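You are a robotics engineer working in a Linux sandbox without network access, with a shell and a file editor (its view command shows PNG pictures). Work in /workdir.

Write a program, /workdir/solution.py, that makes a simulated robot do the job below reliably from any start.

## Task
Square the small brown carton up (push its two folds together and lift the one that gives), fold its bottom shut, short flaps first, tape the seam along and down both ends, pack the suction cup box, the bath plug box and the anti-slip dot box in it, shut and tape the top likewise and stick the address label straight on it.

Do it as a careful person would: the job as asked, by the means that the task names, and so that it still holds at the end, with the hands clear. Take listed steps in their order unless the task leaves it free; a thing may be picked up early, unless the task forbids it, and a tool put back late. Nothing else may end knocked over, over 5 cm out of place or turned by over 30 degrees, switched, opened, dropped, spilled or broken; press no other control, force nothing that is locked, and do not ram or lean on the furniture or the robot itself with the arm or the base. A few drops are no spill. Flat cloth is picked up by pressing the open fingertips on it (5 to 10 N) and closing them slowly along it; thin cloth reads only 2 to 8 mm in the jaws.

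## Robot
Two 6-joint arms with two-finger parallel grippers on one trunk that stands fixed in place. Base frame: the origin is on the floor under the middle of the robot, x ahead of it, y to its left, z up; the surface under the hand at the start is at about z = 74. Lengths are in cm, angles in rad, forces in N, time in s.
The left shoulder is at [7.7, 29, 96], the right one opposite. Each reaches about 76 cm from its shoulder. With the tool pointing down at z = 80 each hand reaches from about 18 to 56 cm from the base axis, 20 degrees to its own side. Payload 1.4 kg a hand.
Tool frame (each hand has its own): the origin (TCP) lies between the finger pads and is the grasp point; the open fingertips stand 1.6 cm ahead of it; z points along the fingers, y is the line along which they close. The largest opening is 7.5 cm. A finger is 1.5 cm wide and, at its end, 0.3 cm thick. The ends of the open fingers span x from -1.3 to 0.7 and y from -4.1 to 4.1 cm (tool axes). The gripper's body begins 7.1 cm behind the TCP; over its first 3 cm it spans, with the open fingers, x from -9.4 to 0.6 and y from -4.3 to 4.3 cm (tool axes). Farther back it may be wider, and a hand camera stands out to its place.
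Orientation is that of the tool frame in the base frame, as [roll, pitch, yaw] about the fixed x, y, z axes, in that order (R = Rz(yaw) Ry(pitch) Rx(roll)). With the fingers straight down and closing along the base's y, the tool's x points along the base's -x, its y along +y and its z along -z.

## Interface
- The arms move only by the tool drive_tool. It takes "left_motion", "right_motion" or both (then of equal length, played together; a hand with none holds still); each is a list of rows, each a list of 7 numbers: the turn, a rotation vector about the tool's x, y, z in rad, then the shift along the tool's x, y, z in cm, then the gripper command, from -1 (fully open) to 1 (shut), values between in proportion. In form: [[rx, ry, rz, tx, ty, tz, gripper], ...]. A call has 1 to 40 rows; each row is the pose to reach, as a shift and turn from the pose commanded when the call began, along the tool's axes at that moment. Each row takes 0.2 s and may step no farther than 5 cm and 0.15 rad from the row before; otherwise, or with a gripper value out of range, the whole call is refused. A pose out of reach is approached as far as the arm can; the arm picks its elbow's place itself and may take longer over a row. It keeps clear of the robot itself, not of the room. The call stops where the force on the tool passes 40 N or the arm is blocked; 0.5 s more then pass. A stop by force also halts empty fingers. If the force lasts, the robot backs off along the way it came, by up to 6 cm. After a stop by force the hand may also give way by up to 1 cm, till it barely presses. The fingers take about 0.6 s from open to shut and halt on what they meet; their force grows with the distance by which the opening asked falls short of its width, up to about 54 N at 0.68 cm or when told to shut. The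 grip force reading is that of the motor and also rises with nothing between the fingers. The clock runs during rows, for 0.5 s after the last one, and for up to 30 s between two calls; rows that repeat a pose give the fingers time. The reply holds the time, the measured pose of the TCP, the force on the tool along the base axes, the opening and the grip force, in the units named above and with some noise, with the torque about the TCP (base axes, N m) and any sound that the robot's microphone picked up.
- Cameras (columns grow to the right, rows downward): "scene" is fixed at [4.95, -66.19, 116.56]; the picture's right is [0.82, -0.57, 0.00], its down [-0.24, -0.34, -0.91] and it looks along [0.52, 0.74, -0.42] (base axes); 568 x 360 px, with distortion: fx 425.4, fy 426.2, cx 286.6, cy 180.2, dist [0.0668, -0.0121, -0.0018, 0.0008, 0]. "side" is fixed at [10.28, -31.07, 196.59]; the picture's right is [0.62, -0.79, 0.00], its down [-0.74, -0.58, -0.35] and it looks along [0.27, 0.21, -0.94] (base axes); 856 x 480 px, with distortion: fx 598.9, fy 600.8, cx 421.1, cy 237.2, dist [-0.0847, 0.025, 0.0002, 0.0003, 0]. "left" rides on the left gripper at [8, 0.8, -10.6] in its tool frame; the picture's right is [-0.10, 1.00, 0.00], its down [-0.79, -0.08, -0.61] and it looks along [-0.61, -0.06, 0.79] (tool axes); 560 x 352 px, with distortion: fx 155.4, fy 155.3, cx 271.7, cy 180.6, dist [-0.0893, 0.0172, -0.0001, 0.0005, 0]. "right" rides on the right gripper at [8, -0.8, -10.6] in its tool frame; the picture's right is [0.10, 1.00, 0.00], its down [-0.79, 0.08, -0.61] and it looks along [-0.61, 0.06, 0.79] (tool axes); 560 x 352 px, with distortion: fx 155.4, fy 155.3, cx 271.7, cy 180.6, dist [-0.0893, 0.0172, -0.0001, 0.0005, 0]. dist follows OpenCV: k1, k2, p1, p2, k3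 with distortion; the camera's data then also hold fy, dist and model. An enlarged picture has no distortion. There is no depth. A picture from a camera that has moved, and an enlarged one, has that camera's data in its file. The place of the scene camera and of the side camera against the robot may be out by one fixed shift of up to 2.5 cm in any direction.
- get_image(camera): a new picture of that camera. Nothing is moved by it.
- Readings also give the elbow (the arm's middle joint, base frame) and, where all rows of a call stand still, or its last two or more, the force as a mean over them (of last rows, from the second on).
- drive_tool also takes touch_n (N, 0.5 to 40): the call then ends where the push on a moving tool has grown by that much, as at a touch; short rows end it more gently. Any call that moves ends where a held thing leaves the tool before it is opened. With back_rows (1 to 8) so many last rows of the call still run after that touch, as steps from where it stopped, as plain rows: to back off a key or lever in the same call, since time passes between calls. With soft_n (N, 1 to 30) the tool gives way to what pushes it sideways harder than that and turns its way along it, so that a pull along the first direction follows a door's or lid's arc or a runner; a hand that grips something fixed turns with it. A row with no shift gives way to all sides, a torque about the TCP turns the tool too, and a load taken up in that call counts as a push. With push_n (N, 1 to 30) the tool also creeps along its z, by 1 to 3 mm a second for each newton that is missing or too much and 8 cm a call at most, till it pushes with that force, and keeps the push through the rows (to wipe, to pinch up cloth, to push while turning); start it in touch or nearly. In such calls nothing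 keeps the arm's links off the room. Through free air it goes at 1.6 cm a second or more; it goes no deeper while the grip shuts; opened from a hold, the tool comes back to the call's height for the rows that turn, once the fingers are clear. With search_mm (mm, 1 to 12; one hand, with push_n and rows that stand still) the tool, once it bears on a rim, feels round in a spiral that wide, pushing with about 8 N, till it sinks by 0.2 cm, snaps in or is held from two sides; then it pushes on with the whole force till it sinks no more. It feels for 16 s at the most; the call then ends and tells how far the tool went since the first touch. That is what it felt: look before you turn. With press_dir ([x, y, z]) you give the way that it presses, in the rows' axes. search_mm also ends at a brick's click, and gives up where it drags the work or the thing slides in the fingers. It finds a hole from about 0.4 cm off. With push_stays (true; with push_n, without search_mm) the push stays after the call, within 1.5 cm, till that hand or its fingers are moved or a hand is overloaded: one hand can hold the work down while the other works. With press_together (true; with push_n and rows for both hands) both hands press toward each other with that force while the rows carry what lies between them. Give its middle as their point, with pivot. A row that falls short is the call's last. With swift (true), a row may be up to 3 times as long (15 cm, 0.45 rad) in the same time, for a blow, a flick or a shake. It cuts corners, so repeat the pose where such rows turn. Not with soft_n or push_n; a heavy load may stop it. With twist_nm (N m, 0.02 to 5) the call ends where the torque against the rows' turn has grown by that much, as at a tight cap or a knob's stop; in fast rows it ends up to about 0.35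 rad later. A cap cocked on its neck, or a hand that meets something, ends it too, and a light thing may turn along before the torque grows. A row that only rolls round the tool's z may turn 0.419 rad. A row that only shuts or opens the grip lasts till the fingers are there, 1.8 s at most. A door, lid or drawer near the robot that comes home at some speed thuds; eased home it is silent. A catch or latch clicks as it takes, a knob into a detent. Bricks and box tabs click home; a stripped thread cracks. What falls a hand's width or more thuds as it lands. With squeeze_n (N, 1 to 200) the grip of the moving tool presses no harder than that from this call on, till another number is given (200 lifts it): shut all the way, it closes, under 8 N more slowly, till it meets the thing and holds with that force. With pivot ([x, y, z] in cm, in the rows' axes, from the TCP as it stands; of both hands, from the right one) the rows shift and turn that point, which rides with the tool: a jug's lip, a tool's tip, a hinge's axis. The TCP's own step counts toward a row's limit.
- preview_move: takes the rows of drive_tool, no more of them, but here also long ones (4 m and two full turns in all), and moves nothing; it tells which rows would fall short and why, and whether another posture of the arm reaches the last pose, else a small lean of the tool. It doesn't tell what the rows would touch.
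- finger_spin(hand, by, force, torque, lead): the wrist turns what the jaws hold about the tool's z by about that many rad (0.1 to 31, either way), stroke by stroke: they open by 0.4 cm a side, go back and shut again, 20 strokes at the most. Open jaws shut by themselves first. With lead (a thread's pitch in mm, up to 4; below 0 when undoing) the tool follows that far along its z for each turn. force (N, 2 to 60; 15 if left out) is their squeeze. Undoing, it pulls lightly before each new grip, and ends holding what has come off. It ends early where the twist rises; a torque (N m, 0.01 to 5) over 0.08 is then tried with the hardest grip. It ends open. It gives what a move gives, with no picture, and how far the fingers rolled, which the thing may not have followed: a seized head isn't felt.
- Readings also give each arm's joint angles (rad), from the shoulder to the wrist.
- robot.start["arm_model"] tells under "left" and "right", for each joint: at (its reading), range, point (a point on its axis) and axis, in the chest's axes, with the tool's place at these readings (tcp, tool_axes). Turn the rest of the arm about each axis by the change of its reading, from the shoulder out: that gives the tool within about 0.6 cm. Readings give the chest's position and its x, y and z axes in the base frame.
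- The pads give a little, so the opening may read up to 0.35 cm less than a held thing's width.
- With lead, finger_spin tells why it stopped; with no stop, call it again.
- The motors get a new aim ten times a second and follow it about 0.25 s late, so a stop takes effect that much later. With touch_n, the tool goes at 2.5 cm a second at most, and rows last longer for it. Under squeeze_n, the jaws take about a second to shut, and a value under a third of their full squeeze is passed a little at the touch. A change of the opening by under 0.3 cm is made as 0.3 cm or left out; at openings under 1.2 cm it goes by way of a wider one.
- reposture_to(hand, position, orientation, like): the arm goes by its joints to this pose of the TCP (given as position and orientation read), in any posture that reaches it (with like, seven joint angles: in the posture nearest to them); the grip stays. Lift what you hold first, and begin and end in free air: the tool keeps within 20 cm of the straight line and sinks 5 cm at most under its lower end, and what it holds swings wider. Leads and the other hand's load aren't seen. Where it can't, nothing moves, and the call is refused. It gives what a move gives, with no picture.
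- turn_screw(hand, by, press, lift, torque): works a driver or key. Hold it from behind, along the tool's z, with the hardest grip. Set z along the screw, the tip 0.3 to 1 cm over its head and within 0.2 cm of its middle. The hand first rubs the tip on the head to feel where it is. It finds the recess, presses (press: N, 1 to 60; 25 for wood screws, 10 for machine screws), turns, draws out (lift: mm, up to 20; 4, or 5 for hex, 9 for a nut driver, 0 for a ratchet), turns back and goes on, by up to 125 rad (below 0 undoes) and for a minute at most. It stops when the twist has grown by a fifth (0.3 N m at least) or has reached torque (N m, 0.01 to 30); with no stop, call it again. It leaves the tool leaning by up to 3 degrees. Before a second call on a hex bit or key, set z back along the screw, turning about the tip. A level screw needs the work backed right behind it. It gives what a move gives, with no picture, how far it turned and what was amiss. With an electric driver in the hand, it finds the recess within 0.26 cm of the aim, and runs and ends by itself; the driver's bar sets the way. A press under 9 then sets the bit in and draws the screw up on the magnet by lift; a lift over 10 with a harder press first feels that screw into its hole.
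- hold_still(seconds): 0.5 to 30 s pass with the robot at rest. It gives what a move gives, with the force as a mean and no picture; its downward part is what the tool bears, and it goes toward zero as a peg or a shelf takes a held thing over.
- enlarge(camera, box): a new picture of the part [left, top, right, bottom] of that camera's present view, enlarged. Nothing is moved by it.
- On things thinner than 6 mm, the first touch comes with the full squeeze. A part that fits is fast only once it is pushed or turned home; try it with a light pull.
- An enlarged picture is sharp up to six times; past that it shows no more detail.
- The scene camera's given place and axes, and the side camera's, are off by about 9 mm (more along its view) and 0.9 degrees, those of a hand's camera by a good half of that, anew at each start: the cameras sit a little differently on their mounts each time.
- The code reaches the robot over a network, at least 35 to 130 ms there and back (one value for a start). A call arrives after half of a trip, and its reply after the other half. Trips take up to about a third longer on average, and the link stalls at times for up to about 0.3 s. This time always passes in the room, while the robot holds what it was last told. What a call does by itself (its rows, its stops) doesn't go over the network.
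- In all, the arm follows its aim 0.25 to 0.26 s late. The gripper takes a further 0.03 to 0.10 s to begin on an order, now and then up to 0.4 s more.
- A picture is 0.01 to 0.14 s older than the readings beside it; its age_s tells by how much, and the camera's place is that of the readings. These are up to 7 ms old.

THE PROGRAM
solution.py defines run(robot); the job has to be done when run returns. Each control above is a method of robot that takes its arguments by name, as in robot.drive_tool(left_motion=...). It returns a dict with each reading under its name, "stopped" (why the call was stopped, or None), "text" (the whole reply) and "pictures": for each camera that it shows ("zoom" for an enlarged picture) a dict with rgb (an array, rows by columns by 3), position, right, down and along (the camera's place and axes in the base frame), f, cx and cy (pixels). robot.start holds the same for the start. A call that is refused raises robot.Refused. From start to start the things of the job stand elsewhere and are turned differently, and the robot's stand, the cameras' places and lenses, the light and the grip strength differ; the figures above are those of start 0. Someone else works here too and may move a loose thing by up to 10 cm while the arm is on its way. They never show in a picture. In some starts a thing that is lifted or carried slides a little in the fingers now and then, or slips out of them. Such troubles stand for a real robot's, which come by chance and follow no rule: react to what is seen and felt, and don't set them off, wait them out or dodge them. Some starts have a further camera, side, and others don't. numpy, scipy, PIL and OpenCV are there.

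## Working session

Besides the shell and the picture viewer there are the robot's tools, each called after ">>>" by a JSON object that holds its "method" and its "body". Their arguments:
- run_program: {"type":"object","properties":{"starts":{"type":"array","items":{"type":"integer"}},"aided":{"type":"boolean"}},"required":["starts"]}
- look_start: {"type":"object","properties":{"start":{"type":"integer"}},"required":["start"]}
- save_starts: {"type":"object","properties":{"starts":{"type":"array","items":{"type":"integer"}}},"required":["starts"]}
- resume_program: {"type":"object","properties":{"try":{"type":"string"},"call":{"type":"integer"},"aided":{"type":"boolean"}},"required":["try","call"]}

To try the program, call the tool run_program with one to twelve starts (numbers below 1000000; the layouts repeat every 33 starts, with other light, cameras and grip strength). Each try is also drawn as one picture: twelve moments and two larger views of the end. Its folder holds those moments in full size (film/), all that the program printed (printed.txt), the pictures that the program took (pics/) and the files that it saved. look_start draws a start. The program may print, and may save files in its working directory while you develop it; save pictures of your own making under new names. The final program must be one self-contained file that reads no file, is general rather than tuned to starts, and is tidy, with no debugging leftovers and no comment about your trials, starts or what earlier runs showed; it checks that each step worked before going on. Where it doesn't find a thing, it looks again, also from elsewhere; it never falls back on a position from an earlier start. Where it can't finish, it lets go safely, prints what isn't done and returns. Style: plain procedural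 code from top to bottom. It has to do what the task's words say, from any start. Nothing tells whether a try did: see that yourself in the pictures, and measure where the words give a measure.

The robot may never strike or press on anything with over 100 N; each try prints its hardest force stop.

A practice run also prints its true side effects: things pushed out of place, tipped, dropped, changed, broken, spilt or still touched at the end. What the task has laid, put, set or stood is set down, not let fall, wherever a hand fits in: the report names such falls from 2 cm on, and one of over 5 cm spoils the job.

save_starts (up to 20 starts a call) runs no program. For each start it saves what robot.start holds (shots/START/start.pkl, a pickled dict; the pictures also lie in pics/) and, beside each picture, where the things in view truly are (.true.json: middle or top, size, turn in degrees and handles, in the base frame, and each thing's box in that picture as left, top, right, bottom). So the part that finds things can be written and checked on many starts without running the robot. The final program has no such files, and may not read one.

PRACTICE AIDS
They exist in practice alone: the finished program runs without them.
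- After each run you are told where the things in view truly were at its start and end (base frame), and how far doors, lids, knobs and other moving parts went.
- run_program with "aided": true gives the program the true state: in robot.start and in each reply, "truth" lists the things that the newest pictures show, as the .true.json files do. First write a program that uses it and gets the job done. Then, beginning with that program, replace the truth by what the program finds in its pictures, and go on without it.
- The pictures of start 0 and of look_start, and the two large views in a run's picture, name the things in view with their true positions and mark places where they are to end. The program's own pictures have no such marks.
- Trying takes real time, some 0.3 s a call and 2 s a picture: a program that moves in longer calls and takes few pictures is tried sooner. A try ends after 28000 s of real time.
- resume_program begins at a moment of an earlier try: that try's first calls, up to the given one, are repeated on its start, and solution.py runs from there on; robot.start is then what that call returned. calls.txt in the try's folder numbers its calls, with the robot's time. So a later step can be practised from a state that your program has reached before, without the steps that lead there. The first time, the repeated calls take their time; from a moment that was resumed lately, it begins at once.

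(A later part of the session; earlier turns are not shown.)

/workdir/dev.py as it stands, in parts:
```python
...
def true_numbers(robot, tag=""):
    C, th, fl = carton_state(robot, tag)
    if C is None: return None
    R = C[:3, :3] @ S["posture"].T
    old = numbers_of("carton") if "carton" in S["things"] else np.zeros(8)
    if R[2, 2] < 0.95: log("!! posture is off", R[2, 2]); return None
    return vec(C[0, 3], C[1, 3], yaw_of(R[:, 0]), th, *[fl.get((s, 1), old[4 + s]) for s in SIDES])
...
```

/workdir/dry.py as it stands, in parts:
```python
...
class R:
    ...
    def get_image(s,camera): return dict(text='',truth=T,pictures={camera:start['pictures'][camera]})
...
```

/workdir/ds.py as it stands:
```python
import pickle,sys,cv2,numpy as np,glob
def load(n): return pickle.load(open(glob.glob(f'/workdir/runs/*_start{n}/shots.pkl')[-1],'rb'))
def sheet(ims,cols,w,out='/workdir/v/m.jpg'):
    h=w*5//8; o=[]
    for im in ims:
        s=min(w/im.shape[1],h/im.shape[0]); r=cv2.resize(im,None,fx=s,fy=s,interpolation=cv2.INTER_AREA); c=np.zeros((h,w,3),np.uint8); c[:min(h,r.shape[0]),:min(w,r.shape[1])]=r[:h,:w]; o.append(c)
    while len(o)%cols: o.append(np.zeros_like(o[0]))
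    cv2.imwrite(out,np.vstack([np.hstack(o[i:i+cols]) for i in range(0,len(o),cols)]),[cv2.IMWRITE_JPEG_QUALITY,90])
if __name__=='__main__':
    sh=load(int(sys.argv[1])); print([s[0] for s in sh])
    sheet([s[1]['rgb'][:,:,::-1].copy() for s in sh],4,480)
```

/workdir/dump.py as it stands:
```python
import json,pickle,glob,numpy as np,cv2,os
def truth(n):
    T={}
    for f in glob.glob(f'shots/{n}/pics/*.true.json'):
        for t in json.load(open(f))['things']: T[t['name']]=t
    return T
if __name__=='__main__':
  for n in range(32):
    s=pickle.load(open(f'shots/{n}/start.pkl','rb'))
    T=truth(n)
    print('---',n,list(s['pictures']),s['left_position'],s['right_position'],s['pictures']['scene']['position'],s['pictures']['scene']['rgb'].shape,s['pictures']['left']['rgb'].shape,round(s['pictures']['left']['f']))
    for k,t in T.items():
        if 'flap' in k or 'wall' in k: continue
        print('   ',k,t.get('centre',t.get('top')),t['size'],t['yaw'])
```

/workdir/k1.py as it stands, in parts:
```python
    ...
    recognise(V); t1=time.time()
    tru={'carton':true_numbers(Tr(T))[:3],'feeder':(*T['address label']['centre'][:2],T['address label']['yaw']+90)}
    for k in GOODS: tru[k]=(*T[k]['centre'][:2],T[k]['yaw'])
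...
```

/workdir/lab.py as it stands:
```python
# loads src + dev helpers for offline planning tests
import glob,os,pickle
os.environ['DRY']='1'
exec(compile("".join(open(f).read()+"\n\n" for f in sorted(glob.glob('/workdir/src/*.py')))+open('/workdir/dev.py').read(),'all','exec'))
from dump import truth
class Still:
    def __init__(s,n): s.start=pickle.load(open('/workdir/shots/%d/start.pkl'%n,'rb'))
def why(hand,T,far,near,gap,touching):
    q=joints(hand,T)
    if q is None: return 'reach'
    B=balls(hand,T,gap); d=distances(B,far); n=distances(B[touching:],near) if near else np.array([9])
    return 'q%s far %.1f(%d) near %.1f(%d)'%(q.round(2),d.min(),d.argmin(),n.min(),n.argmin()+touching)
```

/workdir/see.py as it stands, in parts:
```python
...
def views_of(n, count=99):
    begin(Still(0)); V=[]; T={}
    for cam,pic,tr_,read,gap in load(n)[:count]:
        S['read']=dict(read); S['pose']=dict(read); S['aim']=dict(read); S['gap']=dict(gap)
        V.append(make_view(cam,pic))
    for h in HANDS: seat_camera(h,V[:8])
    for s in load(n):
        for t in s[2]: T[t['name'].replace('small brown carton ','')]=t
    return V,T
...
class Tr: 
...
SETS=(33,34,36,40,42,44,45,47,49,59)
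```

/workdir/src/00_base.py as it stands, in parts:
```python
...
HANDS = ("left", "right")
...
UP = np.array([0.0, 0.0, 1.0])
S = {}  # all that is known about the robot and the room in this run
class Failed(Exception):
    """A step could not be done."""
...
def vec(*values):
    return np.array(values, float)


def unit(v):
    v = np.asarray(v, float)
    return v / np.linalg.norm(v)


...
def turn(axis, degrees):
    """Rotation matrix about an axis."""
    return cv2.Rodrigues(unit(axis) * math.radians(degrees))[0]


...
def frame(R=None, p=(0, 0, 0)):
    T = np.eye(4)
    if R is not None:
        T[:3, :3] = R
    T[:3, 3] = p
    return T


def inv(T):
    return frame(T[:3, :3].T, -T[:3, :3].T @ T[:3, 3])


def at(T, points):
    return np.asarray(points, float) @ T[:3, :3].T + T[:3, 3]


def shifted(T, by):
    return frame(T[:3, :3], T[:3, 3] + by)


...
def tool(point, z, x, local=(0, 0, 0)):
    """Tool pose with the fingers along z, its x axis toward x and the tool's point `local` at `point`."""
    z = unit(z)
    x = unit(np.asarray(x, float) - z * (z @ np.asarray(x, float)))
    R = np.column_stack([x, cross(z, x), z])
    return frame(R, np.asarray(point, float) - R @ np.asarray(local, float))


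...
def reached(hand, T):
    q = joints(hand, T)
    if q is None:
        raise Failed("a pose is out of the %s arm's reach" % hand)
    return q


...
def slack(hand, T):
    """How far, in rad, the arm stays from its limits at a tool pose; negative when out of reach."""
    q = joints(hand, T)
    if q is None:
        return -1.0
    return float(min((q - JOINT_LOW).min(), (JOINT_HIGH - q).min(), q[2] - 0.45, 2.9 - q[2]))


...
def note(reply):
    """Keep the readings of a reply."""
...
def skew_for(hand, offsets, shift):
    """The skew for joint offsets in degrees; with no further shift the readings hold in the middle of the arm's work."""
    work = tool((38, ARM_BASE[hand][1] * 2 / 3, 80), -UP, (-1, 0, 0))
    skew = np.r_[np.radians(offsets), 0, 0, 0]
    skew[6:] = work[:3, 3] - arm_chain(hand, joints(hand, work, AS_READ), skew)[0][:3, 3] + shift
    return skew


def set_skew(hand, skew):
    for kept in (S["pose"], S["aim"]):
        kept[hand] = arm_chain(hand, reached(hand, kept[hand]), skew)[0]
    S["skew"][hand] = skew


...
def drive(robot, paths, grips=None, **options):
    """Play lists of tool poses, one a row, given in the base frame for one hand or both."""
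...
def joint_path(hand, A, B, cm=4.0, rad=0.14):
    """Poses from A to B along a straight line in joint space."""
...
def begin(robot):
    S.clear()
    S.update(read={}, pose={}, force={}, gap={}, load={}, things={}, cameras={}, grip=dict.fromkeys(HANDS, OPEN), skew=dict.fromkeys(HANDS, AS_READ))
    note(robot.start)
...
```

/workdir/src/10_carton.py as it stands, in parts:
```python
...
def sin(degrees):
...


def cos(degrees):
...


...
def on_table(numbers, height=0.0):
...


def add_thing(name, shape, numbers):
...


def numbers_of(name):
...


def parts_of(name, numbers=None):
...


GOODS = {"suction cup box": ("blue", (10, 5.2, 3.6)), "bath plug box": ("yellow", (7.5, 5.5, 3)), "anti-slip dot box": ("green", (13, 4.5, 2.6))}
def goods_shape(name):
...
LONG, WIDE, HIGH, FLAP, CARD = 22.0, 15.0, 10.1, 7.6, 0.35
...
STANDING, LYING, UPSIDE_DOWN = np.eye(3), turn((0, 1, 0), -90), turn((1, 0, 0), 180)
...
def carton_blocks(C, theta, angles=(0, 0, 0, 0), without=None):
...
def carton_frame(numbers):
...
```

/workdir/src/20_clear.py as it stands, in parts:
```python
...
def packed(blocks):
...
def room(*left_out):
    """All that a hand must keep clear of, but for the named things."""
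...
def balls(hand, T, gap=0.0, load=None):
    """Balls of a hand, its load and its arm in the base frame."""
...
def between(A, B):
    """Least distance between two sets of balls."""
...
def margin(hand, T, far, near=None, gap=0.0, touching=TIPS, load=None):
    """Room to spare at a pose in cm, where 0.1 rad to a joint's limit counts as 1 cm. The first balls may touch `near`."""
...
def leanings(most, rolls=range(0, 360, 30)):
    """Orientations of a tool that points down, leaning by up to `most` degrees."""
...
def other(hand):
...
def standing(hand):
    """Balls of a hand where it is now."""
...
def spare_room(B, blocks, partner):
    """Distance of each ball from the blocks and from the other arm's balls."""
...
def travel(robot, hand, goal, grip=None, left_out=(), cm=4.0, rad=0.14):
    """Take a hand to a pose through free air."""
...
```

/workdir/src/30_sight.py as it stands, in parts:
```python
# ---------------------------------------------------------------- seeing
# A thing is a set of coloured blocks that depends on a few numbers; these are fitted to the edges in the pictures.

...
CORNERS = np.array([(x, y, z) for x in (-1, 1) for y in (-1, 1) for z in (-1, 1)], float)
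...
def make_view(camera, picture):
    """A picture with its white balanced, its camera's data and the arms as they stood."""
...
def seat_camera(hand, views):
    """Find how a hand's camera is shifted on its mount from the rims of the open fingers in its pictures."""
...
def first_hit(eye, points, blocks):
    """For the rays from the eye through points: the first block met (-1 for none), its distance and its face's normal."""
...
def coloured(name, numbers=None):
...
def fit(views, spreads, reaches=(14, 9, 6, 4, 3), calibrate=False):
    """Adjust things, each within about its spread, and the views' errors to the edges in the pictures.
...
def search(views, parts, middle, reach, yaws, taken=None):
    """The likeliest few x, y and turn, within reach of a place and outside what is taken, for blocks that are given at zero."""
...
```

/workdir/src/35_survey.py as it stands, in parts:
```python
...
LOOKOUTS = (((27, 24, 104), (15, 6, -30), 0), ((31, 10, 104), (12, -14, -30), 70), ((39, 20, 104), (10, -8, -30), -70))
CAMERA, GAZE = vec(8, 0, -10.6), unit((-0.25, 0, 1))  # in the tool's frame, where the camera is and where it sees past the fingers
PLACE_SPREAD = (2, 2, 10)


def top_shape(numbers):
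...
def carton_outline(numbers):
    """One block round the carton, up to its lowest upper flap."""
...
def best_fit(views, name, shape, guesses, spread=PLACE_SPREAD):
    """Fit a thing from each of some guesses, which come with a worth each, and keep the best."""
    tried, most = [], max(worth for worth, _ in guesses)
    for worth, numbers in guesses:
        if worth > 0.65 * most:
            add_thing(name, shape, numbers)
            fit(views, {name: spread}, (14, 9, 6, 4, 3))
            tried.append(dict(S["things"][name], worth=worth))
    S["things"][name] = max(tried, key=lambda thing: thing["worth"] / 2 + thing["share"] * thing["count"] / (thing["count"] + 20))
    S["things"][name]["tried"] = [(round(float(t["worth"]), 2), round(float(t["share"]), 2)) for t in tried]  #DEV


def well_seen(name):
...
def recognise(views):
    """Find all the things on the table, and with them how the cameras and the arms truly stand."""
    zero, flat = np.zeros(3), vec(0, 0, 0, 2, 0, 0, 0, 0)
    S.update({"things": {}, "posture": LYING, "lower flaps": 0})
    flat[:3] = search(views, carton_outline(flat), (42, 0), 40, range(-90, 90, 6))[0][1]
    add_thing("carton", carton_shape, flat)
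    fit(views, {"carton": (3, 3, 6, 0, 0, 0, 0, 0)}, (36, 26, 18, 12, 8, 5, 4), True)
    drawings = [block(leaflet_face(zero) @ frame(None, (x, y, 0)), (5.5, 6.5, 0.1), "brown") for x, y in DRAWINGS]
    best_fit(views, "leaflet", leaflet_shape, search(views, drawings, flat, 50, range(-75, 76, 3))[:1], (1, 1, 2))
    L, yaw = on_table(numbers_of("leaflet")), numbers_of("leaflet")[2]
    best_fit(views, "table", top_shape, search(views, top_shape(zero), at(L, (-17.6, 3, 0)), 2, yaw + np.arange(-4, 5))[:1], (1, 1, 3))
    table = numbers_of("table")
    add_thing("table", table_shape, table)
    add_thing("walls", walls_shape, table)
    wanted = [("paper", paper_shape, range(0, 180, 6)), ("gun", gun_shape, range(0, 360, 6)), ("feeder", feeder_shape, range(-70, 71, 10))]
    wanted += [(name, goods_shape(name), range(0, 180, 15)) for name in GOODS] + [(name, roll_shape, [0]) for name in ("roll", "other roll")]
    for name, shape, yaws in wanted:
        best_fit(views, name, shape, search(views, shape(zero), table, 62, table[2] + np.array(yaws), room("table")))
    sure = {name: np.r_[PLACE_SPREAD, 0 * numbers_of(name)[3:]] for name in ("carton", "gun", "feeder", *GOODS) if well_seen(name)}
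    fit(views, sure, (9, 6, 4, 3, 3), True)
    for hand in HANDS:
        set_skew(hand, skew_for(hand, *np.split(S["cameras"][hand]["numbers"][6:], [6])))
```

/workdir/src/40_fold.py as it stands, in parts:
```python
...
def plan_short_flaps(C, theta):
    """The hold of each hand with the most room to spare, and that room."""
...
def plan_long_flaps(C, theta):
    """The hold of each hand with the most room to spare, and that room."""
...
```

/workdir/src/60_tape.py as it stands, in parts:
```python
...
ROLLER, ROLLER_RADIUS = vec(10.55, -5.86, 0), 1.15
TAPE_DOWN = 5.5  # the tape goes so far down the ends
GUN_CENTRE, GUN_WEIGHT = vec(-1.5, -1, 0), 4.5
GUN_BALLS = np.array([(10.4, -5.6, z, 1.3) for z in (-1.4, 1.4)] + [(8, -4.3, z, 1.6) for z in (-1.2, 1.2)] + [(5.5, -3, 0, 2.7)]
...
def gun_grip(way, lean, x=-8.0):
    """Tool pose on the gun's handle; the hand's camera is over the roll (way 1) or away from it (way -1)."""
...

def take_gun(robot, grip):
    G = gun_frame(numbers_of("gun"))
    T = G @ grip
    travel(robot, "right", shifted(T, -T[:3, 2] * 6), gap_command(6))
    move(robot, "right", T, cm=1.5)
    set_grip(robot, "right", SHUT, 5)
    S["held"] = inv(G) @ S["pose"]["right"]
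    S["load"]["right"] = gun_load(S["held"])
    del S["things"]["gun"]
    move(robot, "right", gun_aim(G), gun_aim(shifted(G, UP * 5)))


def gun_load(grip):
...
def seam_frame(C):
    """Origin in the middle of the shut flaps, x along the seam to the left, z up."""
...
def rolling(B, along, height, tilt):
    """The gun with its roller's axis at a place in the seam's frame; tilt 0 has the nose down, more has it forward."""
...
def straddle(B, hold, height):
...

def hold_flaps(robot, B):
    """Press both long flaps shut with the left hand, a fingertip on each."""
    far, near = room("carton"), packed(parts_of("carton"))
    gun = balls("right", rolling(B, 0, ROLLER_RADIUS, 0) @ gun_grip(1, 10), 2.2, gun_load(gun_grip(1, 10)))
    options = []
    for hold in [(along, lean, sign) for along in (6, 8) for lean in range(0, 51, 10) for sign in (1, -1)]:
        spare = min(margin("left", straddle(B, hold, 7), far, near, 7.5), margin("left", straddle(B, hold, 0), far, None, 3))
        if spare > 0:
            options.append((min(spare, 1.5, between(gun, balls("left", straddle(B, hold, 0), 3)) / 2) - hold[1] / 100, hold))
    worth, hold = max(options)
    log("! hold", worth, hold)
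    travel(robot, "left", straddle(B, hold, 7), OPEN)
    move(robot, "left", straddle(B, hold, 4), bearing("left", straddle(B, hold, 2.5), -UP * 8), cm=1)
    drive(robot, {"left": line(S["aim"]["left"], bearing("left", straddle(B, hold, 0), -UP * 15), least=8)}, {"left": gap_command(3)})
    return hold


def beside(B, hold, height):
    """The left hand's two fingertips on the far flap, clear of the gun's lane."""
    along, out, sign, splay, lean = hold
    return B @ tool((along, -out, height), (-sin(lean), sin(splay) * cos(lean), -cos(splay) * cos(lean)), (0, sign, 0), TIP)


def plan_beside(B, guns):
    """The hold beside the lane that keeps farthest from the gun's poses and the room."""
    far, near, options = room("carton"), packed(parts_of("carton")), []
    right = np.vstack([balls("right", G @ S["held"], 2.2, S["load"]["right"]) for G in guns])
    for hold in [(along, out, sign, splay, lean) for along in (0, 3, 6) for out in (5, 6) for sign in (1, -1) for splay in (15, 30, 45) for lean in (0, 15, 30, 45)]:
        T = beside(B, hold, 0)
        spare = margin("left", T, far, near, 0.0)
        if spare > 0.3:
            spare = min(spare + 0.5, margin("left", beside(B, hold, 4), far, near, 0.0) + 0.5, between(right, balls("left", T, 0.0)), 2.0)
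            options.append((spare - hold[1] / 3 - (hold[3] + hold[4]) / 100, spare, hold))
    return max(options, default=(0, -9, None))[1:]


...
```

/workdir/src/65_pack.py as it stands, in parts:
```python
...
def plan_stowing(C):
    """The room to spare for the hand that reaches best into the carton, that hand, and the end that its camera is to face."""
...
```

View /workdir/v/m.jpg

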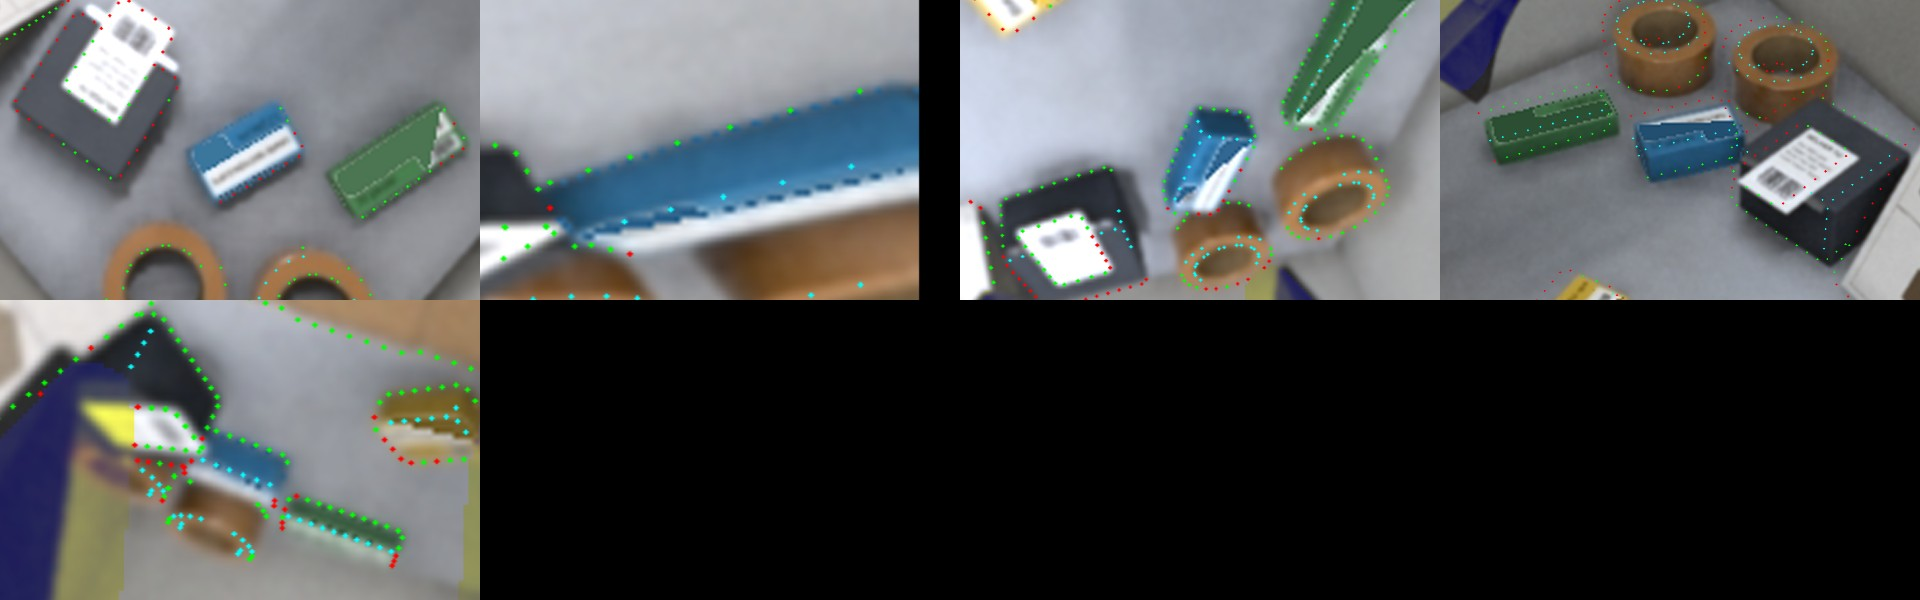

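```bash
cd /workdir && python3 - <<'E'
s=open('src/35_survey.py').read()
a=s.index('    sure = {name')
s=s[:a]+'''    spreads = {name: np.r_[PLACE_SPREAD, 0 * thing["numbers"][3:]] for name, thing in S["things"].items() if thing.get("share", 0) > 0.25}
    fit(views, spreads, (20, 14, 9, 6, 4, 3, 3), True)
    for hand in HANDS:
        set_skew(hand, skew_for(hand, *np.split(S["cameras"][hand]["numbers"][6:], [6])))


def snapshot(robot, camera):
    return make_view(camera, note(robot.get_image(camera=camera))["pictures"][camera])


def middle_of(name):
    """The middle of a thing and how far it reaches from there."""
    corners = np.vstack([at(T, CORNERS * half) for T, half, _ in coloured(name)])
    middle = (corners.min(axis=0) + corners.max(axis=0)) / 2
    return middle, np.linalg.norm(corners - middle, axis=1).max()


def peer(robot, hands, name, views):
    """Take the hand that suits best to where its camera sees a thing from a new side, and add that view."""
    (middle, size), blocks, options = middle_of(name), room(), []
    known = [unit(middle - view["T"][:3, 3]) for view in views if np.linalg.norm(middle - view["T"][:3, 3]) < 24 + 1.5 * size]
    for hand, R, distance in product(hands, leanings(60), (17 + size, 22 + 1.4 * size)):
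        T = frame(R, middle - R @ (CAMERA + GAZE * distance))
        if slack(hand, T) > 0.1:
            novelty = min([np.linalg.norm(R @ GAZE - way) for way in known] + [0.8])
            options.append((novelty - 0.08 * np.abs(reached(hand, T) - reached(hand, S["pose"][hand])).sum() - distance / 100, hand, T))
    for _, hand, T in sorted(options, key=lambda option: -option[0]):
        clear = spare_room(balls(hand, T, 7.5), blocks, standing(other(hand))).min() > 4
        if clear and first_hit(at(T, CAMERA), middle[None], room(name))[1][0] > np.linalg.norm(middle - at(T, CAMERA)):
            travel(robot, hand, T)
            return views.append(snapshot(robot, hand))


def survey(robot):
    """Look the table over from above, then its things from nearer by."""
    views = [make_view(camera, picture) for camera, picture in robot.start["pictures"].items()]
    for point, way, roll in LOOKOUTS:
        left = tool(point, way, (-1, 0, -1)) @ frame(turn(UP, roll))
        right = shifted(MIRROR @ left @ MIRROR, (0, -12, 0))
        drive(robot, {hand: joint_path(hand, S["aim"][hand], T) for hand, T in zip(HANDS, (left, right))})
        views += [snapshot(robot, camera) for camera in (HANDS if roll else S["cameras"])]
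    for hand in HANDS:
        seat_camera(hand, views)
    recognise(views)
    for hand, name in (("right", "gun"), ("left", "feeder"), ("left", "carton"), ("left", "bath plug box"), ("right", "carton"), ("right", "gun")):
        peer(robot, [hand], name, views)
    recognise(views)
    keep_look(robot, "survey", views)  #DEV


def locate(views, name, reach, others=()):
    """Find a thing in the views near where it should be, or as one of some other sets of numbers says."""
    believed, shape = numbers_of(name), S["things"][name]["shape"]
    plain = np.r_[0, 0, 0, believed[3:]]
    if name == "carton":
        pattern, yaws, spread = carton_outline(plain), range(-40, 41, 8), (2, 2, 10, 1 if S["lower flaps"] else 6, *[4 + 10 * (S["posture"][2, 2] > 0)] * 4)
    else:
        pattern, yaws, spread = shape(plain), range(-90, 90, 15) if name in GOODS else range(-60, 61, 6), PLACE_SPREAD
    guesses = [(worth, np.r_[place, believed[3:]]) for worth, place in search(views, pattern, believed, reach, believed[2] + np.array(yaws))[:4]]
    best_fit(views, name, shape, guesses + [(guesses[0][0], numbers) for numbers in (believed, *others)], spread)


def look(robot, name, others=(), free=HANDS):
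    """See where a thing is now, if need be from elsewhere with the free hands; gives how far it is from where it was thought to be."""
    before, middle = S["things"][name], middle_of(name)[0]
    views = [snapshot(robot, camera) for camera in S["cameras"] if camera not in HANDS or unit(at(inv(S["pose"][camera]), middle) - CAMERA) @ GAZE > 0.3]
    for reach in (13, 13, 20, 30, 45):
        locate(views, name, reach, others)
        keep_look(robot, name, views, before)  #DEV
        if well_seen(name):
            return np.linalg.norm((numbers_of(name) - before["numbers"])[:3] * vec(1, 1, middle_of(name)[1] / 60))
        S["things"][name] = before
        if not free:
            return 0.0
        peer(robot, [hand for hand in free if hand not in S["load"]], name, views)
    raise Failed("the %s is not to be seen" % name)
'''
s=s.replace("PLACE_SPREAD = (2, 2, 10)\n","PLACE_SPREAD = (2, 2, 10)\nMIRROR = np.diag([1.0, -1.0, 1.0, 1.0])\n")
s=s.replace("if worth > 0.65 * most:","if worth >= most - 0.35 * abs(most):")
open('src/35_survey.py','w').write(s)
E
cat > k5.py <<'E'
exec(open('see.py').read())
rooms={}
for n in range(32):
    st=Still(n); begin(st)
    V=[make_view(c,p) for c,p in st.start['pictures'].items()]
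    if n+33 in SETS: V,_=views_of(n+33)
    else:
        for h in HANDS: seat_camera(h,V)
    recognise(V); T={k.replace('small brown carton ',''):t for k,t in truth(n).items()}
    tru={'carton':true_numbers(Tr(T))[:3],'feeder':(*T['address label']['centre'][:2],T['address label']['yaw']+90)}
    for k in GOODS: tru[k]=(*T[k]['centre'][:2],T[k]['yaw'])
    F=inv(on_table(numbers_of('table'))); t=numbers_of('table')
    print(n,'err',*['%.1f'%np.hypot(*(numbers_of(k)[:2]-v[:2])) for k,v in tru.items()],'table',t.round(),'gun',numbers_of('gun').round(),at(F,(*numbers_of('gun')[:2],0))[:2].round(),'paper',at(F,(*numbers_of('paper')[:2],0))[:2].round())
    for k,v in tru.items(): numbers_of(k)[:3]=v
    rooms[n]={k:numbers_of(k) for k in S['things']}
pickle.dump(rooms,open('v/rooms.pkl','wb'))
E
python3 k5.py | sed 's/  */ /g; s/\. / /g; s/\.]/]/g'
```

```text
0 err 0.4 0.4 0.2 0.3 0.3 table [ 51 -12 3] gun [ 60 -46 13] [ 6 -34] paper [ 9 -53]
1 err 0.2 0.3 0.1 0.1 0.1 table [60 18 42] gun [ 82 -8 395] [ -1 -35] paper [ 8 -53]
2 err 0.6 0.5 0.5 0.6 0.6 table [61 23 38] gun [ 82 -6 395] [ -1 -35] paper [ 9 -54]
3 err 0.3 0.1 0.1 0.2 0.2 table [ 56 -16 -2] gun [ 53 -49 8] [ -3 -33] paper [ 8 -54]
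4 err 0.0 0.2 0.0 0.1 0.1 table [57 -7 3] gun [ 62 -40 98] [ 4 -33] paper [ 8 -53]
5 err 0.1 0.1 0.2 0.1 0.2 table [61 27 46] gun [88 7 49] [ 5 -33] paper [ 9 -54]
6 err 0.2 0.5 0.4 2.6 0.3 table [52 -7 6] gun [ 53 -40 17] [ -2 -34] paper [ 9 -54]
7 err 0.2 0.2 0.1 0.2 0.2 table [ 52 -24 -6] gun [ 46 -57 3] [ -3 -33] paper [ 8 -54]
8 err 0.3 0.6 0.6 0.5 0.5 table [ 53 -15 -3] gun [ 48 -47 7] [ -3 -33] paper [ 8 -53]
9 err 0.0 0.2 0.2 0.1 0.3 table [64 -4 6] gun [ 64 -39 362] [ -4 -35] paper [ 9 -54]
10 err 0.3 0.1 0.2 0.2 0.2 table [ 59 -12 -1] gun [ 53 -45 132] [ -4 -33] paper [ 9 -54]
11 err 0.6 0.5 0.4 0.4 0.4 table [ 39 -33 -44] gun [ 18 -62 -10] [ 5 -35] paper [ 8 -53]
12 err 0.4 0.3 0.2 0.2 0.2 table [ 48 -13 6] gun [ 47 -49 12] [ -6 -36] paper [ 9 -53]
13 err 0.3 0.0 0.2 0.1 0.2 table [ 50 -18 -5] gun [ 54 -55 -5] [ 7 -36] paper [ 8 -54]
14 err 0.7 0.7 0.6 0.6 0.6 table [ 58 -23 -4] gun [ 56 -57 -1] [ 1 -34] paper [ 8 -53]
15 err 0.6 0.6 0.6 0.6 0.5 table [ 49 -11 4] gun [ 51 -44 359] [ -1 -34] paper [ 9 -53]
16 err 0.0 0.1 0.1 0.1 0.2 table [51 -4 6] gun [ 57 -37 359] [ 3 -33] paper [ 9 -53]
17 err 0.3 0.3 0.1 0.2 0.2 table [ 54 -19 -1] gun [ 51 -52 9] [ -3 -33] paper [ 8 -54]
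18 err 0.1 0.2 0.2 0.3 0.3 table [55 -6 6] gun [ 56 -39 17] [ -3 -33] paper [ 9 -54]
19 err 0.4 0.4 0.5 0.4 0.4 table [ 46 -19 -5] gun [ 40 -50 5] [ -3 -32] paper [ 9 -53]
20 err 0.3 0.4 0.2 0.2 0.3 table [ 66 -21 -2] gun [ 70 -54 -6] [ 6 -33] paper [ 8 -53]
21 err 0.3 0.3 0.4 0.3 0.2 table [56 -8 6] gun [ 56 -43 15] [ -4 -35] paper [ 8 -54]
22 err 0.5 0.4 0.5 0.4 0.4 table [ 54 -16 -4] gun [ 49 -49 7] [ -3 -33] paper [ 9 -54]
23 err 0.6 0.6 0.6 0.5 0.5 table [54 18 42] gun [ 81 -5 393] [ 5 -35] paper [ 9 -53]
24 err 0.3 0.4 0.3 0.3 0.3 table [ 54 -16 -7] gun [ 46 -50 110] [ -4 -34] paper [ 9 -54]
25 err 0.5 0.6 0.3 1.2 0.4 table [ 49 -14 2] gun [ 55 -48 2] [ 5 -34] paper [ 8 -53]
26 err 0.4 0.2 0.2 0.3 0.2 table [ 48 -19 -6] gun [ 41 -53 -8] [ -4 -35] paper [ 8 -54]
27 err 0.1 0.2 0.1 0.2 0.2 table [51 -9 2] gun [ 50 -44 13] [ -2 -36] paper [ 8 -55]
28 err 0.2 0.2 0.1 0.1 0.2 table [ 60 -20 -1] gun [ 58 -51 2] [ -1 -32] paper [ 9 -54]
29 err 0.5 0.6 0.4 4.3 0.6 table [ 35 -28 -42] gun [ 11 -55 0] [ 0 -35] paper [15 52]
30 err 0.1 0.5 0.2 0.2 0.5 table [ 59 -14 5] gun [ 61 -48 357] [ -1 -34] paper [ 8 -54]
31 err 0.4 0.5 0.2 0.4 0.2 table [ 57 -21 -1] gun [ 61 -57 358] [ 5 -36] paper [ 8 -53]
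```

```bash
cd /workdir && python3 - <<'E'
import pickle,numpy as np
R=pickle.load(open('v/rooms.pkl','rb'))
for n,r in R.items():
    r['gun'][2]=(r['gun'][2]+180)%360-180
    if abs(r['gun'][2]-r['table'][2])>20: r['gun'][2]=r['table'][2]-2
a=np.radians(R[29]['table'][2]); R[29]['paper']=R[29]['table']+[8.4*np.cos(a)+53.5*np.sin(a),8.4*np.sin(a)-53.5*np.cos(a),0]
pickle.dump(R,open('v/rooms.pkl','wb'))
s=open('src/60_tape.py').read()
a=s.index('def hold_flaps'); b=s.index('def beside')
s=s[:a]+'''def plan_straddle(B, near):
    """The worth and the hold of the best way for the left hand to keep both flaps shut while the tape is begun."""
    far, options = room("carton", "gun"), [(-9.0, None)]
    gun = balls("right", rolling(B, 0, ROLLER_RADIUS, 0) @ WORKING_GRIP, 2.2, gun_load(WORKING_GRIP))
    for hold in product((6, 8), range(0, 51, 10), (1, -1)):
        spare = min(margin("left", straddle(B, hold, 7), far, near, 7.5), margin("left", straddle(B, hold, 0), far, None, 3))
        if spare > 0:
            options.append((min(spare, 1.5, between(gun, balls("left", straddle(B, hold, 0), 3)) / 2) - hold[1] / 100, hold))
    return max(options)


def taping_room(C, theta):
    """The room to spare for both hands while a seam is taped."""
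    B, far, near = seam_frame(C), room("carton", "gun"), packed(carton_blocks(C, theta, [90] * 4))
    spare = min(margin("right", rolling(B, *key) @ WORKING_GRIP, far, None, 2.2, load=gun_load(WORKING_GRIP)) for key in RUN)
    return spare if spare < 0 else min(spare, plan_straddle(B, near)[0], plan_beside(B, near)[0])


'''+s[b:]
s=s.replace('''def plan_beside(B, guns):
    """The hold beside the lane that keeps farthest from the gun's poses and the room."""
    far, near, options = room("carton"), packed(parts_of("carton")), []
    right = np.vstack([balls("right", G @ S["held"], 2.2, S["load"]["right"]) for G in guns])''','''def plan_beside(B, near):
    """The room to spare and the hold beside the lane that keeps farthest from the gun's run and the room."""
    far, options = room("carton", "gun"), []
    right = np.vstack([balls("right", rolling(B, *key) @ WORKING_GRIP, 2.2, gun_load(WORKING_GRIP)) for key in RUN[2:-1]])''')
s=s.replace('''def take_gun(''','''WORKING_GRIP = gun_grip(1, 10)


def take_gun(''')
s=s.replace('''GUN_CENTRE, GUN''','''END = LONG / 2 + CARD + ROLLER_RADIUS
RUN = ((-END - 3.5, -TAPE_DOWN, 0), (-END, ROLLER_RADIUS, 0), (-3, ROLLER_RADIUS, 0), (2, ROLLER_RADIUS, -20), (8, ROLLER_RADIUS, -48),
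       (END, 0, -48), (END, -TAPE_DOWN, -48), (END + 2, -TAPE_DOWN, -25), (END + 7, -TAPE_DOWN, -18))  # the roller's places and the gun's tilt
GUN_CENTRE, GUN''')
open('src/60_tape.py','w').write(s)
E
cat >> lab.py <<'E'
def set_room(n,only=None):
    begin(Still(n)); R=pickle.load(open('/workdir/v/rooms.pkl','rb'))[n]
    S['posture'],S['lower flaps']=LYING,0
    for k,v in R.items():
        if only is None or k in only: add_thing(k,goods_shape(k) if k in GOODS else globals()[k.split()[-1]+'_shape'],v)
E
cat > k6.py <<'E'
exec(open('lab.py').read())
from multiprocessing import Pool
def f(a):
    low,x,y,yaw=a; set_room(0,['table']); S['posture'],S['lower flaps']=STANDING,low
    C=carton_frame((x,y,yaw,90)); t=taping_room(C,90)
    return t,plan_short_flaps(C,90)[0] if t>-1 else -9,plan_long_flaps(C,90)[0] if t>-1 else -9,plan_stowing(C)[0] if low else 9
X,Y,W=range(34,55,4),range(22,-27,-6),range(0,76,15)
keys=list(product((0,90),X,Y,W)); t0=time.time()
with Pool(2) as p: res=dict(zip(keys,p.map(f,keys)))
pickle.dump(res,open('v/feas.pkl','wb')); print(time.time()-t0)
for low in (0,90):
    print('low',low,'y',list(Y)); print('   ',*['yaw %-23d'%w for w in W])
    for x in X[::-1]:
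        print(x,' | '.join(' '.join(('%2d'%(10*min(r[:3])) if min(r[:3])>0 else ' '+'tsl'[int(np.argmin(r[:3])) if r[0]>0 else 0]) for y in Y for r in [res[low,x,y,w]]) for w in W))
for x in X[::-1]: print(x,' | '.join(' '.join(('%2d'%(10*r[3]) if r[3]>0 else ' .') for y in Y for r in [res[90,x,y,w]]) for w in W))
E
python3 k6.py
```

```text
29.732378005981445
low 0 y [22, 16, 10, 4, -2, -8, -14, -20, -26]
    yaw 0                       yaw 15                      yaw 30                      yaw 45                      yaw 60                      yaw 75                     
54  t  t  t  t  t  t  t  t  t |  t  t  t  t  t  t  t  t  t |  t  t  t  t  t  t  t  t  t |  t  t  t  t  s  s  s  s  t |  t  t  t  t  t  t  t  t  t |  t  t  t  t  t  t  t  t  t
50  t  t  t  t  t  t  t  t  t |  t  t  t  t  t  t  t  t  t |  t  t  t  t  t  t  t  t  t |  t  t  t  t  s  4  4  s  s |  t  t  s  s  s  s  s  s  t |  t  t  t  t  t  t  t  t  t
46  t  t  t  t  t  t  t  t  t |  t  t  t  t  t  t  t  t  t |  t  t  t  t  t  t  0  l  t |  t  t  t  t  4  6  7  6  s |  t  t  s  s  s  4  s  t  t |  t  t  t  s  s  s  t  t  t
42  t  t  t  t  t  t  t  t  t |  t  t  t  t  t  t  t  t  t |  t  t  t  t  t  t  6  1  s |  t  t  t  t 10 10 11 11  t |  t  t  s  4  6  7  5  t  t |  t  t  s  s  s  s  t  t  t
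38  t  t  t  t  t  t  t  t  t |  t  t  t  t  t  t  t  t  t |  t  t  t  t  t  0 11 11  s |  t  t  t  t 10 12 12 11  t |  t  t  4  6  8  7  0  t  t |  t  s  s  s  s  t  t  t  t
34  t  t  t  t  t  t  t  t  t |  t  t  t  t  t  t  t  t  l |  t  t  t  t  t  t 10 10 10 |  t  t  t 10  8  4  4 11  t |  t  t  t  t  t  t  t  t  t |  t  t  t  t  t  t  t  t  t
low 90 y [22, 16, 10, 4, -2, -8, -14, -20, -26]
    yaw 0                       yaw 15                      yaw 30                      yaw 45                      yaw 60                      yaw 75                     
54  t  t  t  t  t  t  t  t  t |  t  t  t  t  t  t  t  t  t |  t  t  t  t  t  t  t  t  t |  t  t  t  t  s  l  l  s  s |  t  t  t  s  s  s  s  t  t |  t  t  t  t  t  t  t  t  t
50  t  t  t  t  t  t  t  t  t |  t  t  t  t  t  t  t  t  t |  t  t  t  t  t  t  l  t  t |  t  t  t  s  l  l  l  l  t |  t  s  s  s  s  s  t  t  t |  t  t  t  t  t  t  t  t  t
46  t  t  t  t  t  t  t  t  t |  t  t  t  t  t  t  t  t  t |  t  t  t  t  t  t  l  l  s |  t  t  t  0  0  l  l  l  t |  t  s  s  s  6  5  t  t  t |  t  t  s  s  s  t  t  t  t
42  t  t  t  t  t  t  t  t  t |  t  t  t  t  t  t  t  t  t |  t  t  t  t  t  l  l  l  l |  t  t  t  2  6  4  l  t  t |  t  t  s  6  8  7  t  t  t |  t  t  s  1  s  t  t  t  t
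38  t  t  t  t  t  t  t  t  t |  t  t  t  t  t  t  t  t  t |  t  t  t  t  t  t  t  t  t |  t  t  t  t  t  t  t  t  t |  t  t  t  t  t  t  t  t  t |  t  t  t  t  t  t  t  t  t
34  t  t  t  t  t  t  t  t  t |  t  t  t  t  t  t  t  t  t |  t  t  t  t  t  t  t  t  t |  t  t  t  t  t  t  t  t  t |  t  t  t  t  t  t  t  t  t |  t  t  t  t  t  t  t  t  t
54  .  .  .  .  .  .  .  .  . |  .  .  .  .  .  .  .  .  . |  .  .  .  .  .  .  .  .  . |  .  .  .  .  .  .  .  .  . |  .  .  .  .  .  .  .  .  . |  .  .  .  .  .  .  .  .  .
50  4  2  .  .  .  .  0  4  3 | 11  .  .  .  .  .  .  .  6 |  .  .  .  .  .  .  .  6 12 |  .  .  .  .  .  .  3  0  . |  .  .  .  .  .  .  .  .  . |  .  .  .  .  .  .  .  .  .
46 12 12 11  .  .  6 12 12 12 | 12  .  .  .  .  2  8 11 12 |  .  .  .  .  .  .  9 12 12 |  .  .  .  .  .  3 12  3  . |  .  .  .  .  .  2  .  .  . |  .  .  .  .  .  .  .  .  .
42 12 12  7  .  .  2 12 12 12 | 11  5  .  .  7 12 12 12 12 |  5  1  .  .  .  8 12 12 12 |  2  .  .  .  . 12 12  7  4 |  .  .  .  .  6  7  2  5  4 |  .  .  .  .  .  .  .  2  .
38 12 12  6  .  .  5 12 12 12 |  9  4  5  0 12 12 12 12 12 |  5  4  1  . 11 12 12 12 12 |  2  .  .  .  8 12 12 12  4 |  .  .  .  . 12 12  5  5  4 |  .  .  .  5  .  3  5  2  .
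34 12 12  5  4  .  4  8 12 12 |  7  5  5  0  5 12 12 12 12 |  5  2  0 11 12 12 12 12 12 |  1  .  .  4 12 12 12 12  4 |  .  .  .  6 12 12  7  5  4 |  .  .  . 12  5  5  5  3  .
```

```bash
cd /workdir && cat > k7.py <<'E'
exec(open('lab.py').read())
from multiprocessing import Pool
def f(a):
    global WORKING_GRIP
    low,x,y,yaw=a; set_room(0,['table']); S['posture'],S['lower flaps']=STANDING,low
    C=carton_frame((x,y,yaw,90)); B, far, near = seam_frame(C), room("carton", "gun"), packed(carton_blocks(C, 90, [90] * 4)); out=[]
    for lean in (10,0,20,30,40,-10):
        g=WORKING_GRIP=gun_grip(1,lean)
        m=[margin("right", rolling(B, *key) @ g, far, None, 2.2, load=gun_load(g)) for key in RUN]
        if min(m)<0.5: out.append((min(m)-5,' %d'%np.argmin(m))); continue
        a,b=plan_straddle(B,near)[0],plan_beside(B,near)[0]
        if min(a,b)>0: return '+%d'%(lean//10) if lean>=0 else '+-'
        out.append((max(-4,min(a,b)),' S' if a<b else ' B'))
    return max(out)[1]
X,Y,W=range(34,55,4),range(22,-27,-6),range(0,76,15)
keys=list(product((0,90),X,Y,W)); t0=time.time()
with Pool(2) as p: res=dict(zip(keys,p.map(f,keys)))
for low in (0,90):
    for x in X[::-1]: print(x,' |'.join(''.join(res[low,x,y,w] for y in Y) for w in W))
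E
python3 k7.py
```

```text
54  3 3 4 4 5 B B B B | 3 4 4 5 B B B B B | 4 4 B B B B B B B | 5 B B B+1+1+1+1 S | 0 0+0+0+0+0+0 6 0 | 0 0 0 0 0 0 0 0 0
50  3 3 4 4 5 B B B B | 3 4 4 B B B B B B | 4 5 B B B B B B B | 5 B B B+1+1+1+1+1 | B B+1+1+1+1+1 6 6 | 0 0 0 0+0 6 6 6 0
46  3 4 4 5 B B B B B | 4 4 5 B B B B B B | 4 5 B B B B+1+1 B | 6 B B B+1+1+1+1+2 | B B+1+1+1+1+1 1 6 | 0+-+0+1+1 6 6 6 0
42  3 4 4 5 B B B B B | 4 4 5 B B B B B B | 4 5 6 B B B+1+1+1 | 6 B B B+1+1+1+1+2 | 6 6+1+1+1+1+1+2 6 | 6+0+1+1+1+2 6 6 0
38  3 4 4 5 B B B B B | 4 4 5 6 B B B B B | 4 6 6 B B+1+1+1+1 | 6 6 6 B+1+1+1+1+2 | 6 6+1+1+1+1+1+2 6 | 6 6+1+1+1+2+2 6 0
34  3 4 4 5 B B B B B | 4 4 5 6 B B B B+1 | 4 6 6 6 B+3+1+1+1 | 6 6 6+1+1+0+0+1+4 | 6 6 8 8 8 8 8 8 1 | 6 8 8 8 8 8 8 6 0
54  3 3 4 4 5 B B B B | 3 4 4 B B B B B B | 4 5 B B B B B B B | 5 B B B+1+1+1+1+2 | 0+-+0+1+1+1+1 6 6 | 0 0 0 0 0 0 0 0 0
50  3 4 4 4 0 B B B B | 4 4 5 B B B B B B | 4 5 B B B B+1 B B | B B B+1+1+1+1+1+3 | B+1+1+1+1+1+2 6 6 | 0 0 0+0 6 6 6 6 0
46  3 4 4 5 5 B B B B | 4 4 5 B B B B B B | 4 5 B B B B+1+1+1 | 5 6 B+1+1+1+1+2+3 | 6 6+1+1+1+1+3 6 6 | 0+0+1+1+2 6 6 6 0
42  3 4 4 5 B B B B B | 4 4 5 B B B B B B | 4 5 5 B B+1+1+1+1 | 5 5 6+1+1+1+1+4+4 | 6 6+0+1+1+1+4+4 5 | 6 6+1+1 6 6 6 6 0
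38  3 4 4 5 0 0 B B B | 4 4 5 6 B B B B B | 4 6 6 6+0 B+0+4+4 | 6 6 6 6+4+4+4+4+4 | 6 6 6+4+4+4+4+4 8 | 6 6 6 6 5 8 8 6 5
34  4 4 4 0 0 0 B B B | 4 4 6 0 6 6 6 B B | 4 6 6 6 6 6+4+4+4 | 6 6 6 6+4+4+4+4+4 | 6 6 6 8 6 6 8 8 8 | 6 8 8 8 8 8 8 5 4
```

```bash
cd /workdir && grep -l "push21" runs/*/log.txt | tail -2; f=$(grep -l "push21" runs/*/log.txt | tail -1); sed 's/  */ /g' $f | cut -c1-190 | head -30; f=$(grep -l "corner in tool" runs/*/log.txt | tail -1); echo $f; sed 's/  */ /g' $f | cut -c1-150 | grep -v corner
```

```text
runs/020_start0/log.txt
#2 t6 push3 L p[42.4 5.5 75.1] e[0.1 0.7 0.3] a0.5 F[-1 2 0] g0.0 R p[ 44.9 -32.8 75.5] e[ 0.6 -1.3 0.4] a2.3 F[ 0 -3 4] g0.0
 wall 2 | bot LRFB 0 -0 0 0 | top 0 -0 0 0 | c [ 44.6 -14.1 74.6] y [-0.04 1. 0. ] z [ 1. 0.04 -0. ]
#3 t7 push10 L p[42.2 5.4 75.2] e[-0. 3.2 -1.2] a6.4 F[-4 9 2] g0.0 R p[ 44.7 -32.5 76.2] e[ 0.5 -4.5 -1. ] a8.6 F[ 0 -9 0] g0.0
 wall 2 | bot LRFB 0 -0 0 0 | top 0 -0 0 0 | c [ 44.5 -14.1 74.9] y [-0.04 1. -0.02] z [1. 0.04 0. ]
#4 t9 push16 L p[42.2 5.3 75.2] e[ 0.2 5.3 -2.4] a11.2 F[-2 15 2] g0.0 R p[ 44.9 -32.2 77.6] e[ 1.3 -7.1 -1.1] a14.4 F[ 0 -14 0] g0.0
 wall 2 | bot LRFB 0 -0 0 0 | top 0 -0 0 0 | c [ 44.6 -14. 75.6] y [-0.05 1. -0.05] z [ 1. 0.05 -0. ]
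#5 t10 push21 L p[42.1 5.2 75.3] e[ 0.4 6.9 -3.6] a15.4 F[-3 19 1] g0.0 R p[ 45. -32. 77.8] e[ 1.9 -9.4 -1.4] a19.2 F[ 2 -18 0] g0.0
 wall 2 | bot LRFB 0 -0 0 0 | top 0 -0 0 0 | c [ 44.6 -14. 75.8] y [-0.05 1. -0.06] z [1. 0.05 0. ]
#6 t12 push25 L p[42. 5.1 75.3] e[ 0.7 8.1 -4.6] a18.8 F[-2 23 1] g0.0 R p[ 45. -31.7 78.2] e[ 2.5 -10.9 -1.5] a22.7 F[ 0 -22 2] g0.0
 wall 12 | bot LRFB -0 -0 0 -0 | top -0 -0 0 -0 | c [ 44.6 -13.9 75.9] y [-0.06 1. -0. ] z [1. 0.06 0. ]
== checkpoint popped call 6
#7 t14 a30 L p[42. 4.2 75.2] e[-0.3 5.1 -2. ] a10.9 F[-3 13 2] g0.0 R p[ 44.6 -32.4 80.8] e[ 1. -5.4 -0.7] a11.3 F[ 2 -11 0] g0.0
 wall 22 | bot LRFB -0 -0 0 -0 | top -0 -0 0 -0 | c [ 44.3 -14.6 77.2] y [-0.05 1. 0. ] z [ 1. 0.05 -0. ]
#8 t17 a60 L p[42.9 0.6 75. ] e[ 0.3 4.3 -0.6] a7.8 F[-2 12 7] g0.0 R p[ 44.4 -32.9 86.2] e[ 0.2 -2.7 -0.5] a5.4 F[ 0 -6 2] g0.0
 wall 48 | bot LRFB -0 -0 0 -0 | top -0 -0 0 -0 | c [ 44.2 -16.6 79.9] y [-0.05 1. 0. ] z [1. 0.05 0. ]
#9 t20 a100 L p[43.6 -7.4 74.6] e[0.9 1.1 0.4] a2.7 F[0 3 1] g0.0 R p[ 44.4 -29.3 88.7] e[ 0. -1.1 0.1] a2.1 F[-1 -2 0] g0.0
 wall 100 | bot LRFB -0 -0 0 -0 | top -0 -0 0 -0 | c [ 44. -18.8 81.9] y [-0.09 1. 0.01] z [1. 0.09 0. ]
== checkpoint a100 call 10
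#11 t26 a45 L p[43.8 -7.3 74.5] e[ 1.1 -0.9 1.9] a3.4 F[0 0 4] g0.0 R p[ 45.4 -44.3 85.9] e[0.1 0.3 0.5] a0.6 F[1 0 1] g0.0
 wall 41 | bot LRFB -0 -0 0 0 | top -0 -0 0 ? | c [ 44.4 -25.7 79.2] y [-0.08 1. 0. ] z [1. 0.08 0. ]
 wall 41 | bot LRFB -0 -0 0 0 | top -0 -0 0 ? | c [ 44.4 -25.7 79.2] y [-0.08 1. 0. ] z [1. 0.08 0. ]
== checkpoint rest call 13
real time 33 s, calls 13, sim 27 s
runs/025_start0/log.txt
#16 t33 on R p[ 47. -43.2 83.2] e[-0.1 -0.2 -0.5] a1.2 F[ 1 -1 0] g0.0
 wall 54 | bot LRFB -0 -0 0 ? | top -0 -0 0 -0 | c [ 44.3 -24.2 80.4] y [-0.11 0.99 0. ] z [ 0.99 0.11 -0. ]
#17 t36 a85 R p[ 46.3 -35.8 87.5] e[ 0.5 -0.4 0.3] a1.0 F[ 2 -1 2] g0.0
 wall 88 | bot LRFB -0 -0 0 0 | top -0 -0 0 -0 | c [ 43.9 -20. 82. ] y [-0.12 0.99 0.01] z [ 0.99 0.12 -0. ]
#18 t38 a102 R p[ 45.2 -31.3 87.2] e[1.5 0. 1.6] a4.1 F[-1 -1 4] g0.0
 wall 108 | bot LRFB -0 -0 1 0 | top -0 -0 0 -0 | c [ 43.5 -17.6 81.7] y [-0.12 0.99 0.01] z [0.99 0.12 0.01]
#20 t42 alone R p[ 45.2 -31.3 87.2] e[1.5 0. 1.6] a4.1 F[ 0 -1 4] g0.0
 wall 107 | bot LRFB -0 -0 1 0 | top ? -0 0 -0 | c [ 43.3 -17.6 81.5] y [-0.14 0.99 -0. ] z [0.99 0.14 0. ]
#21 t44 a122 R p[ 44.1 -26.9 85. ] e[0.7 0.1 0.8] a1.9 F[-2 -2 2] g0.0
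 wall 126 | bot LRFB -0 -0 1 0 | top -0 -0 0 -0 | c [ 42.9 -15.2 80.5] y [-0.14 0.99 0. ] z [ 0.99 0.14 -0. ]
#22 t47 a146 R p[ 44.6 -23.9 83.7] e[ 1.1 -1.2 3.3] a4.6 F[-5 -5 15] g0.0
 wall 135 | bot LRFB -0 -0 1 0 | top -0 -0 0 -0 | c [ 43.6 -13.1 79.6] y [-0.15 0.99 -0. ] z [0.99 0.15 0. ]
== checkpoint a146 call 23
#24 t54 back R p[ 46.6 -40.1 88.1] e[0. 0. 0.2] a0.6 F[-1 1 0] g0.0
 wall 87 | bot LRFB -0 -0 1 0 | top ? -0 0 -0 | c [ 44.5 -18.7 81.8] y [-0.15 0.99 0. ] z [ 0.99 0.15 -0. ]
 wall 87 | bot LRFB -0 -0 1 0 | top -0 -0 ? -0 | c [ 44.5 -18.7 81.8] y [-0.15 0.99 0. ] z [ 0.99 0.15 -0. ]
 wall 87 | bot LRFB -0 -0 1 0 | top -0 -0 ? -0 | c [ 44.5 -18.7 81.8] y [-0.15 0.99 0. ] z [ 0.99 0.15 -0. ]
== checkpoint square call 27
real time 31 s, calls 27, sim 62 s
```

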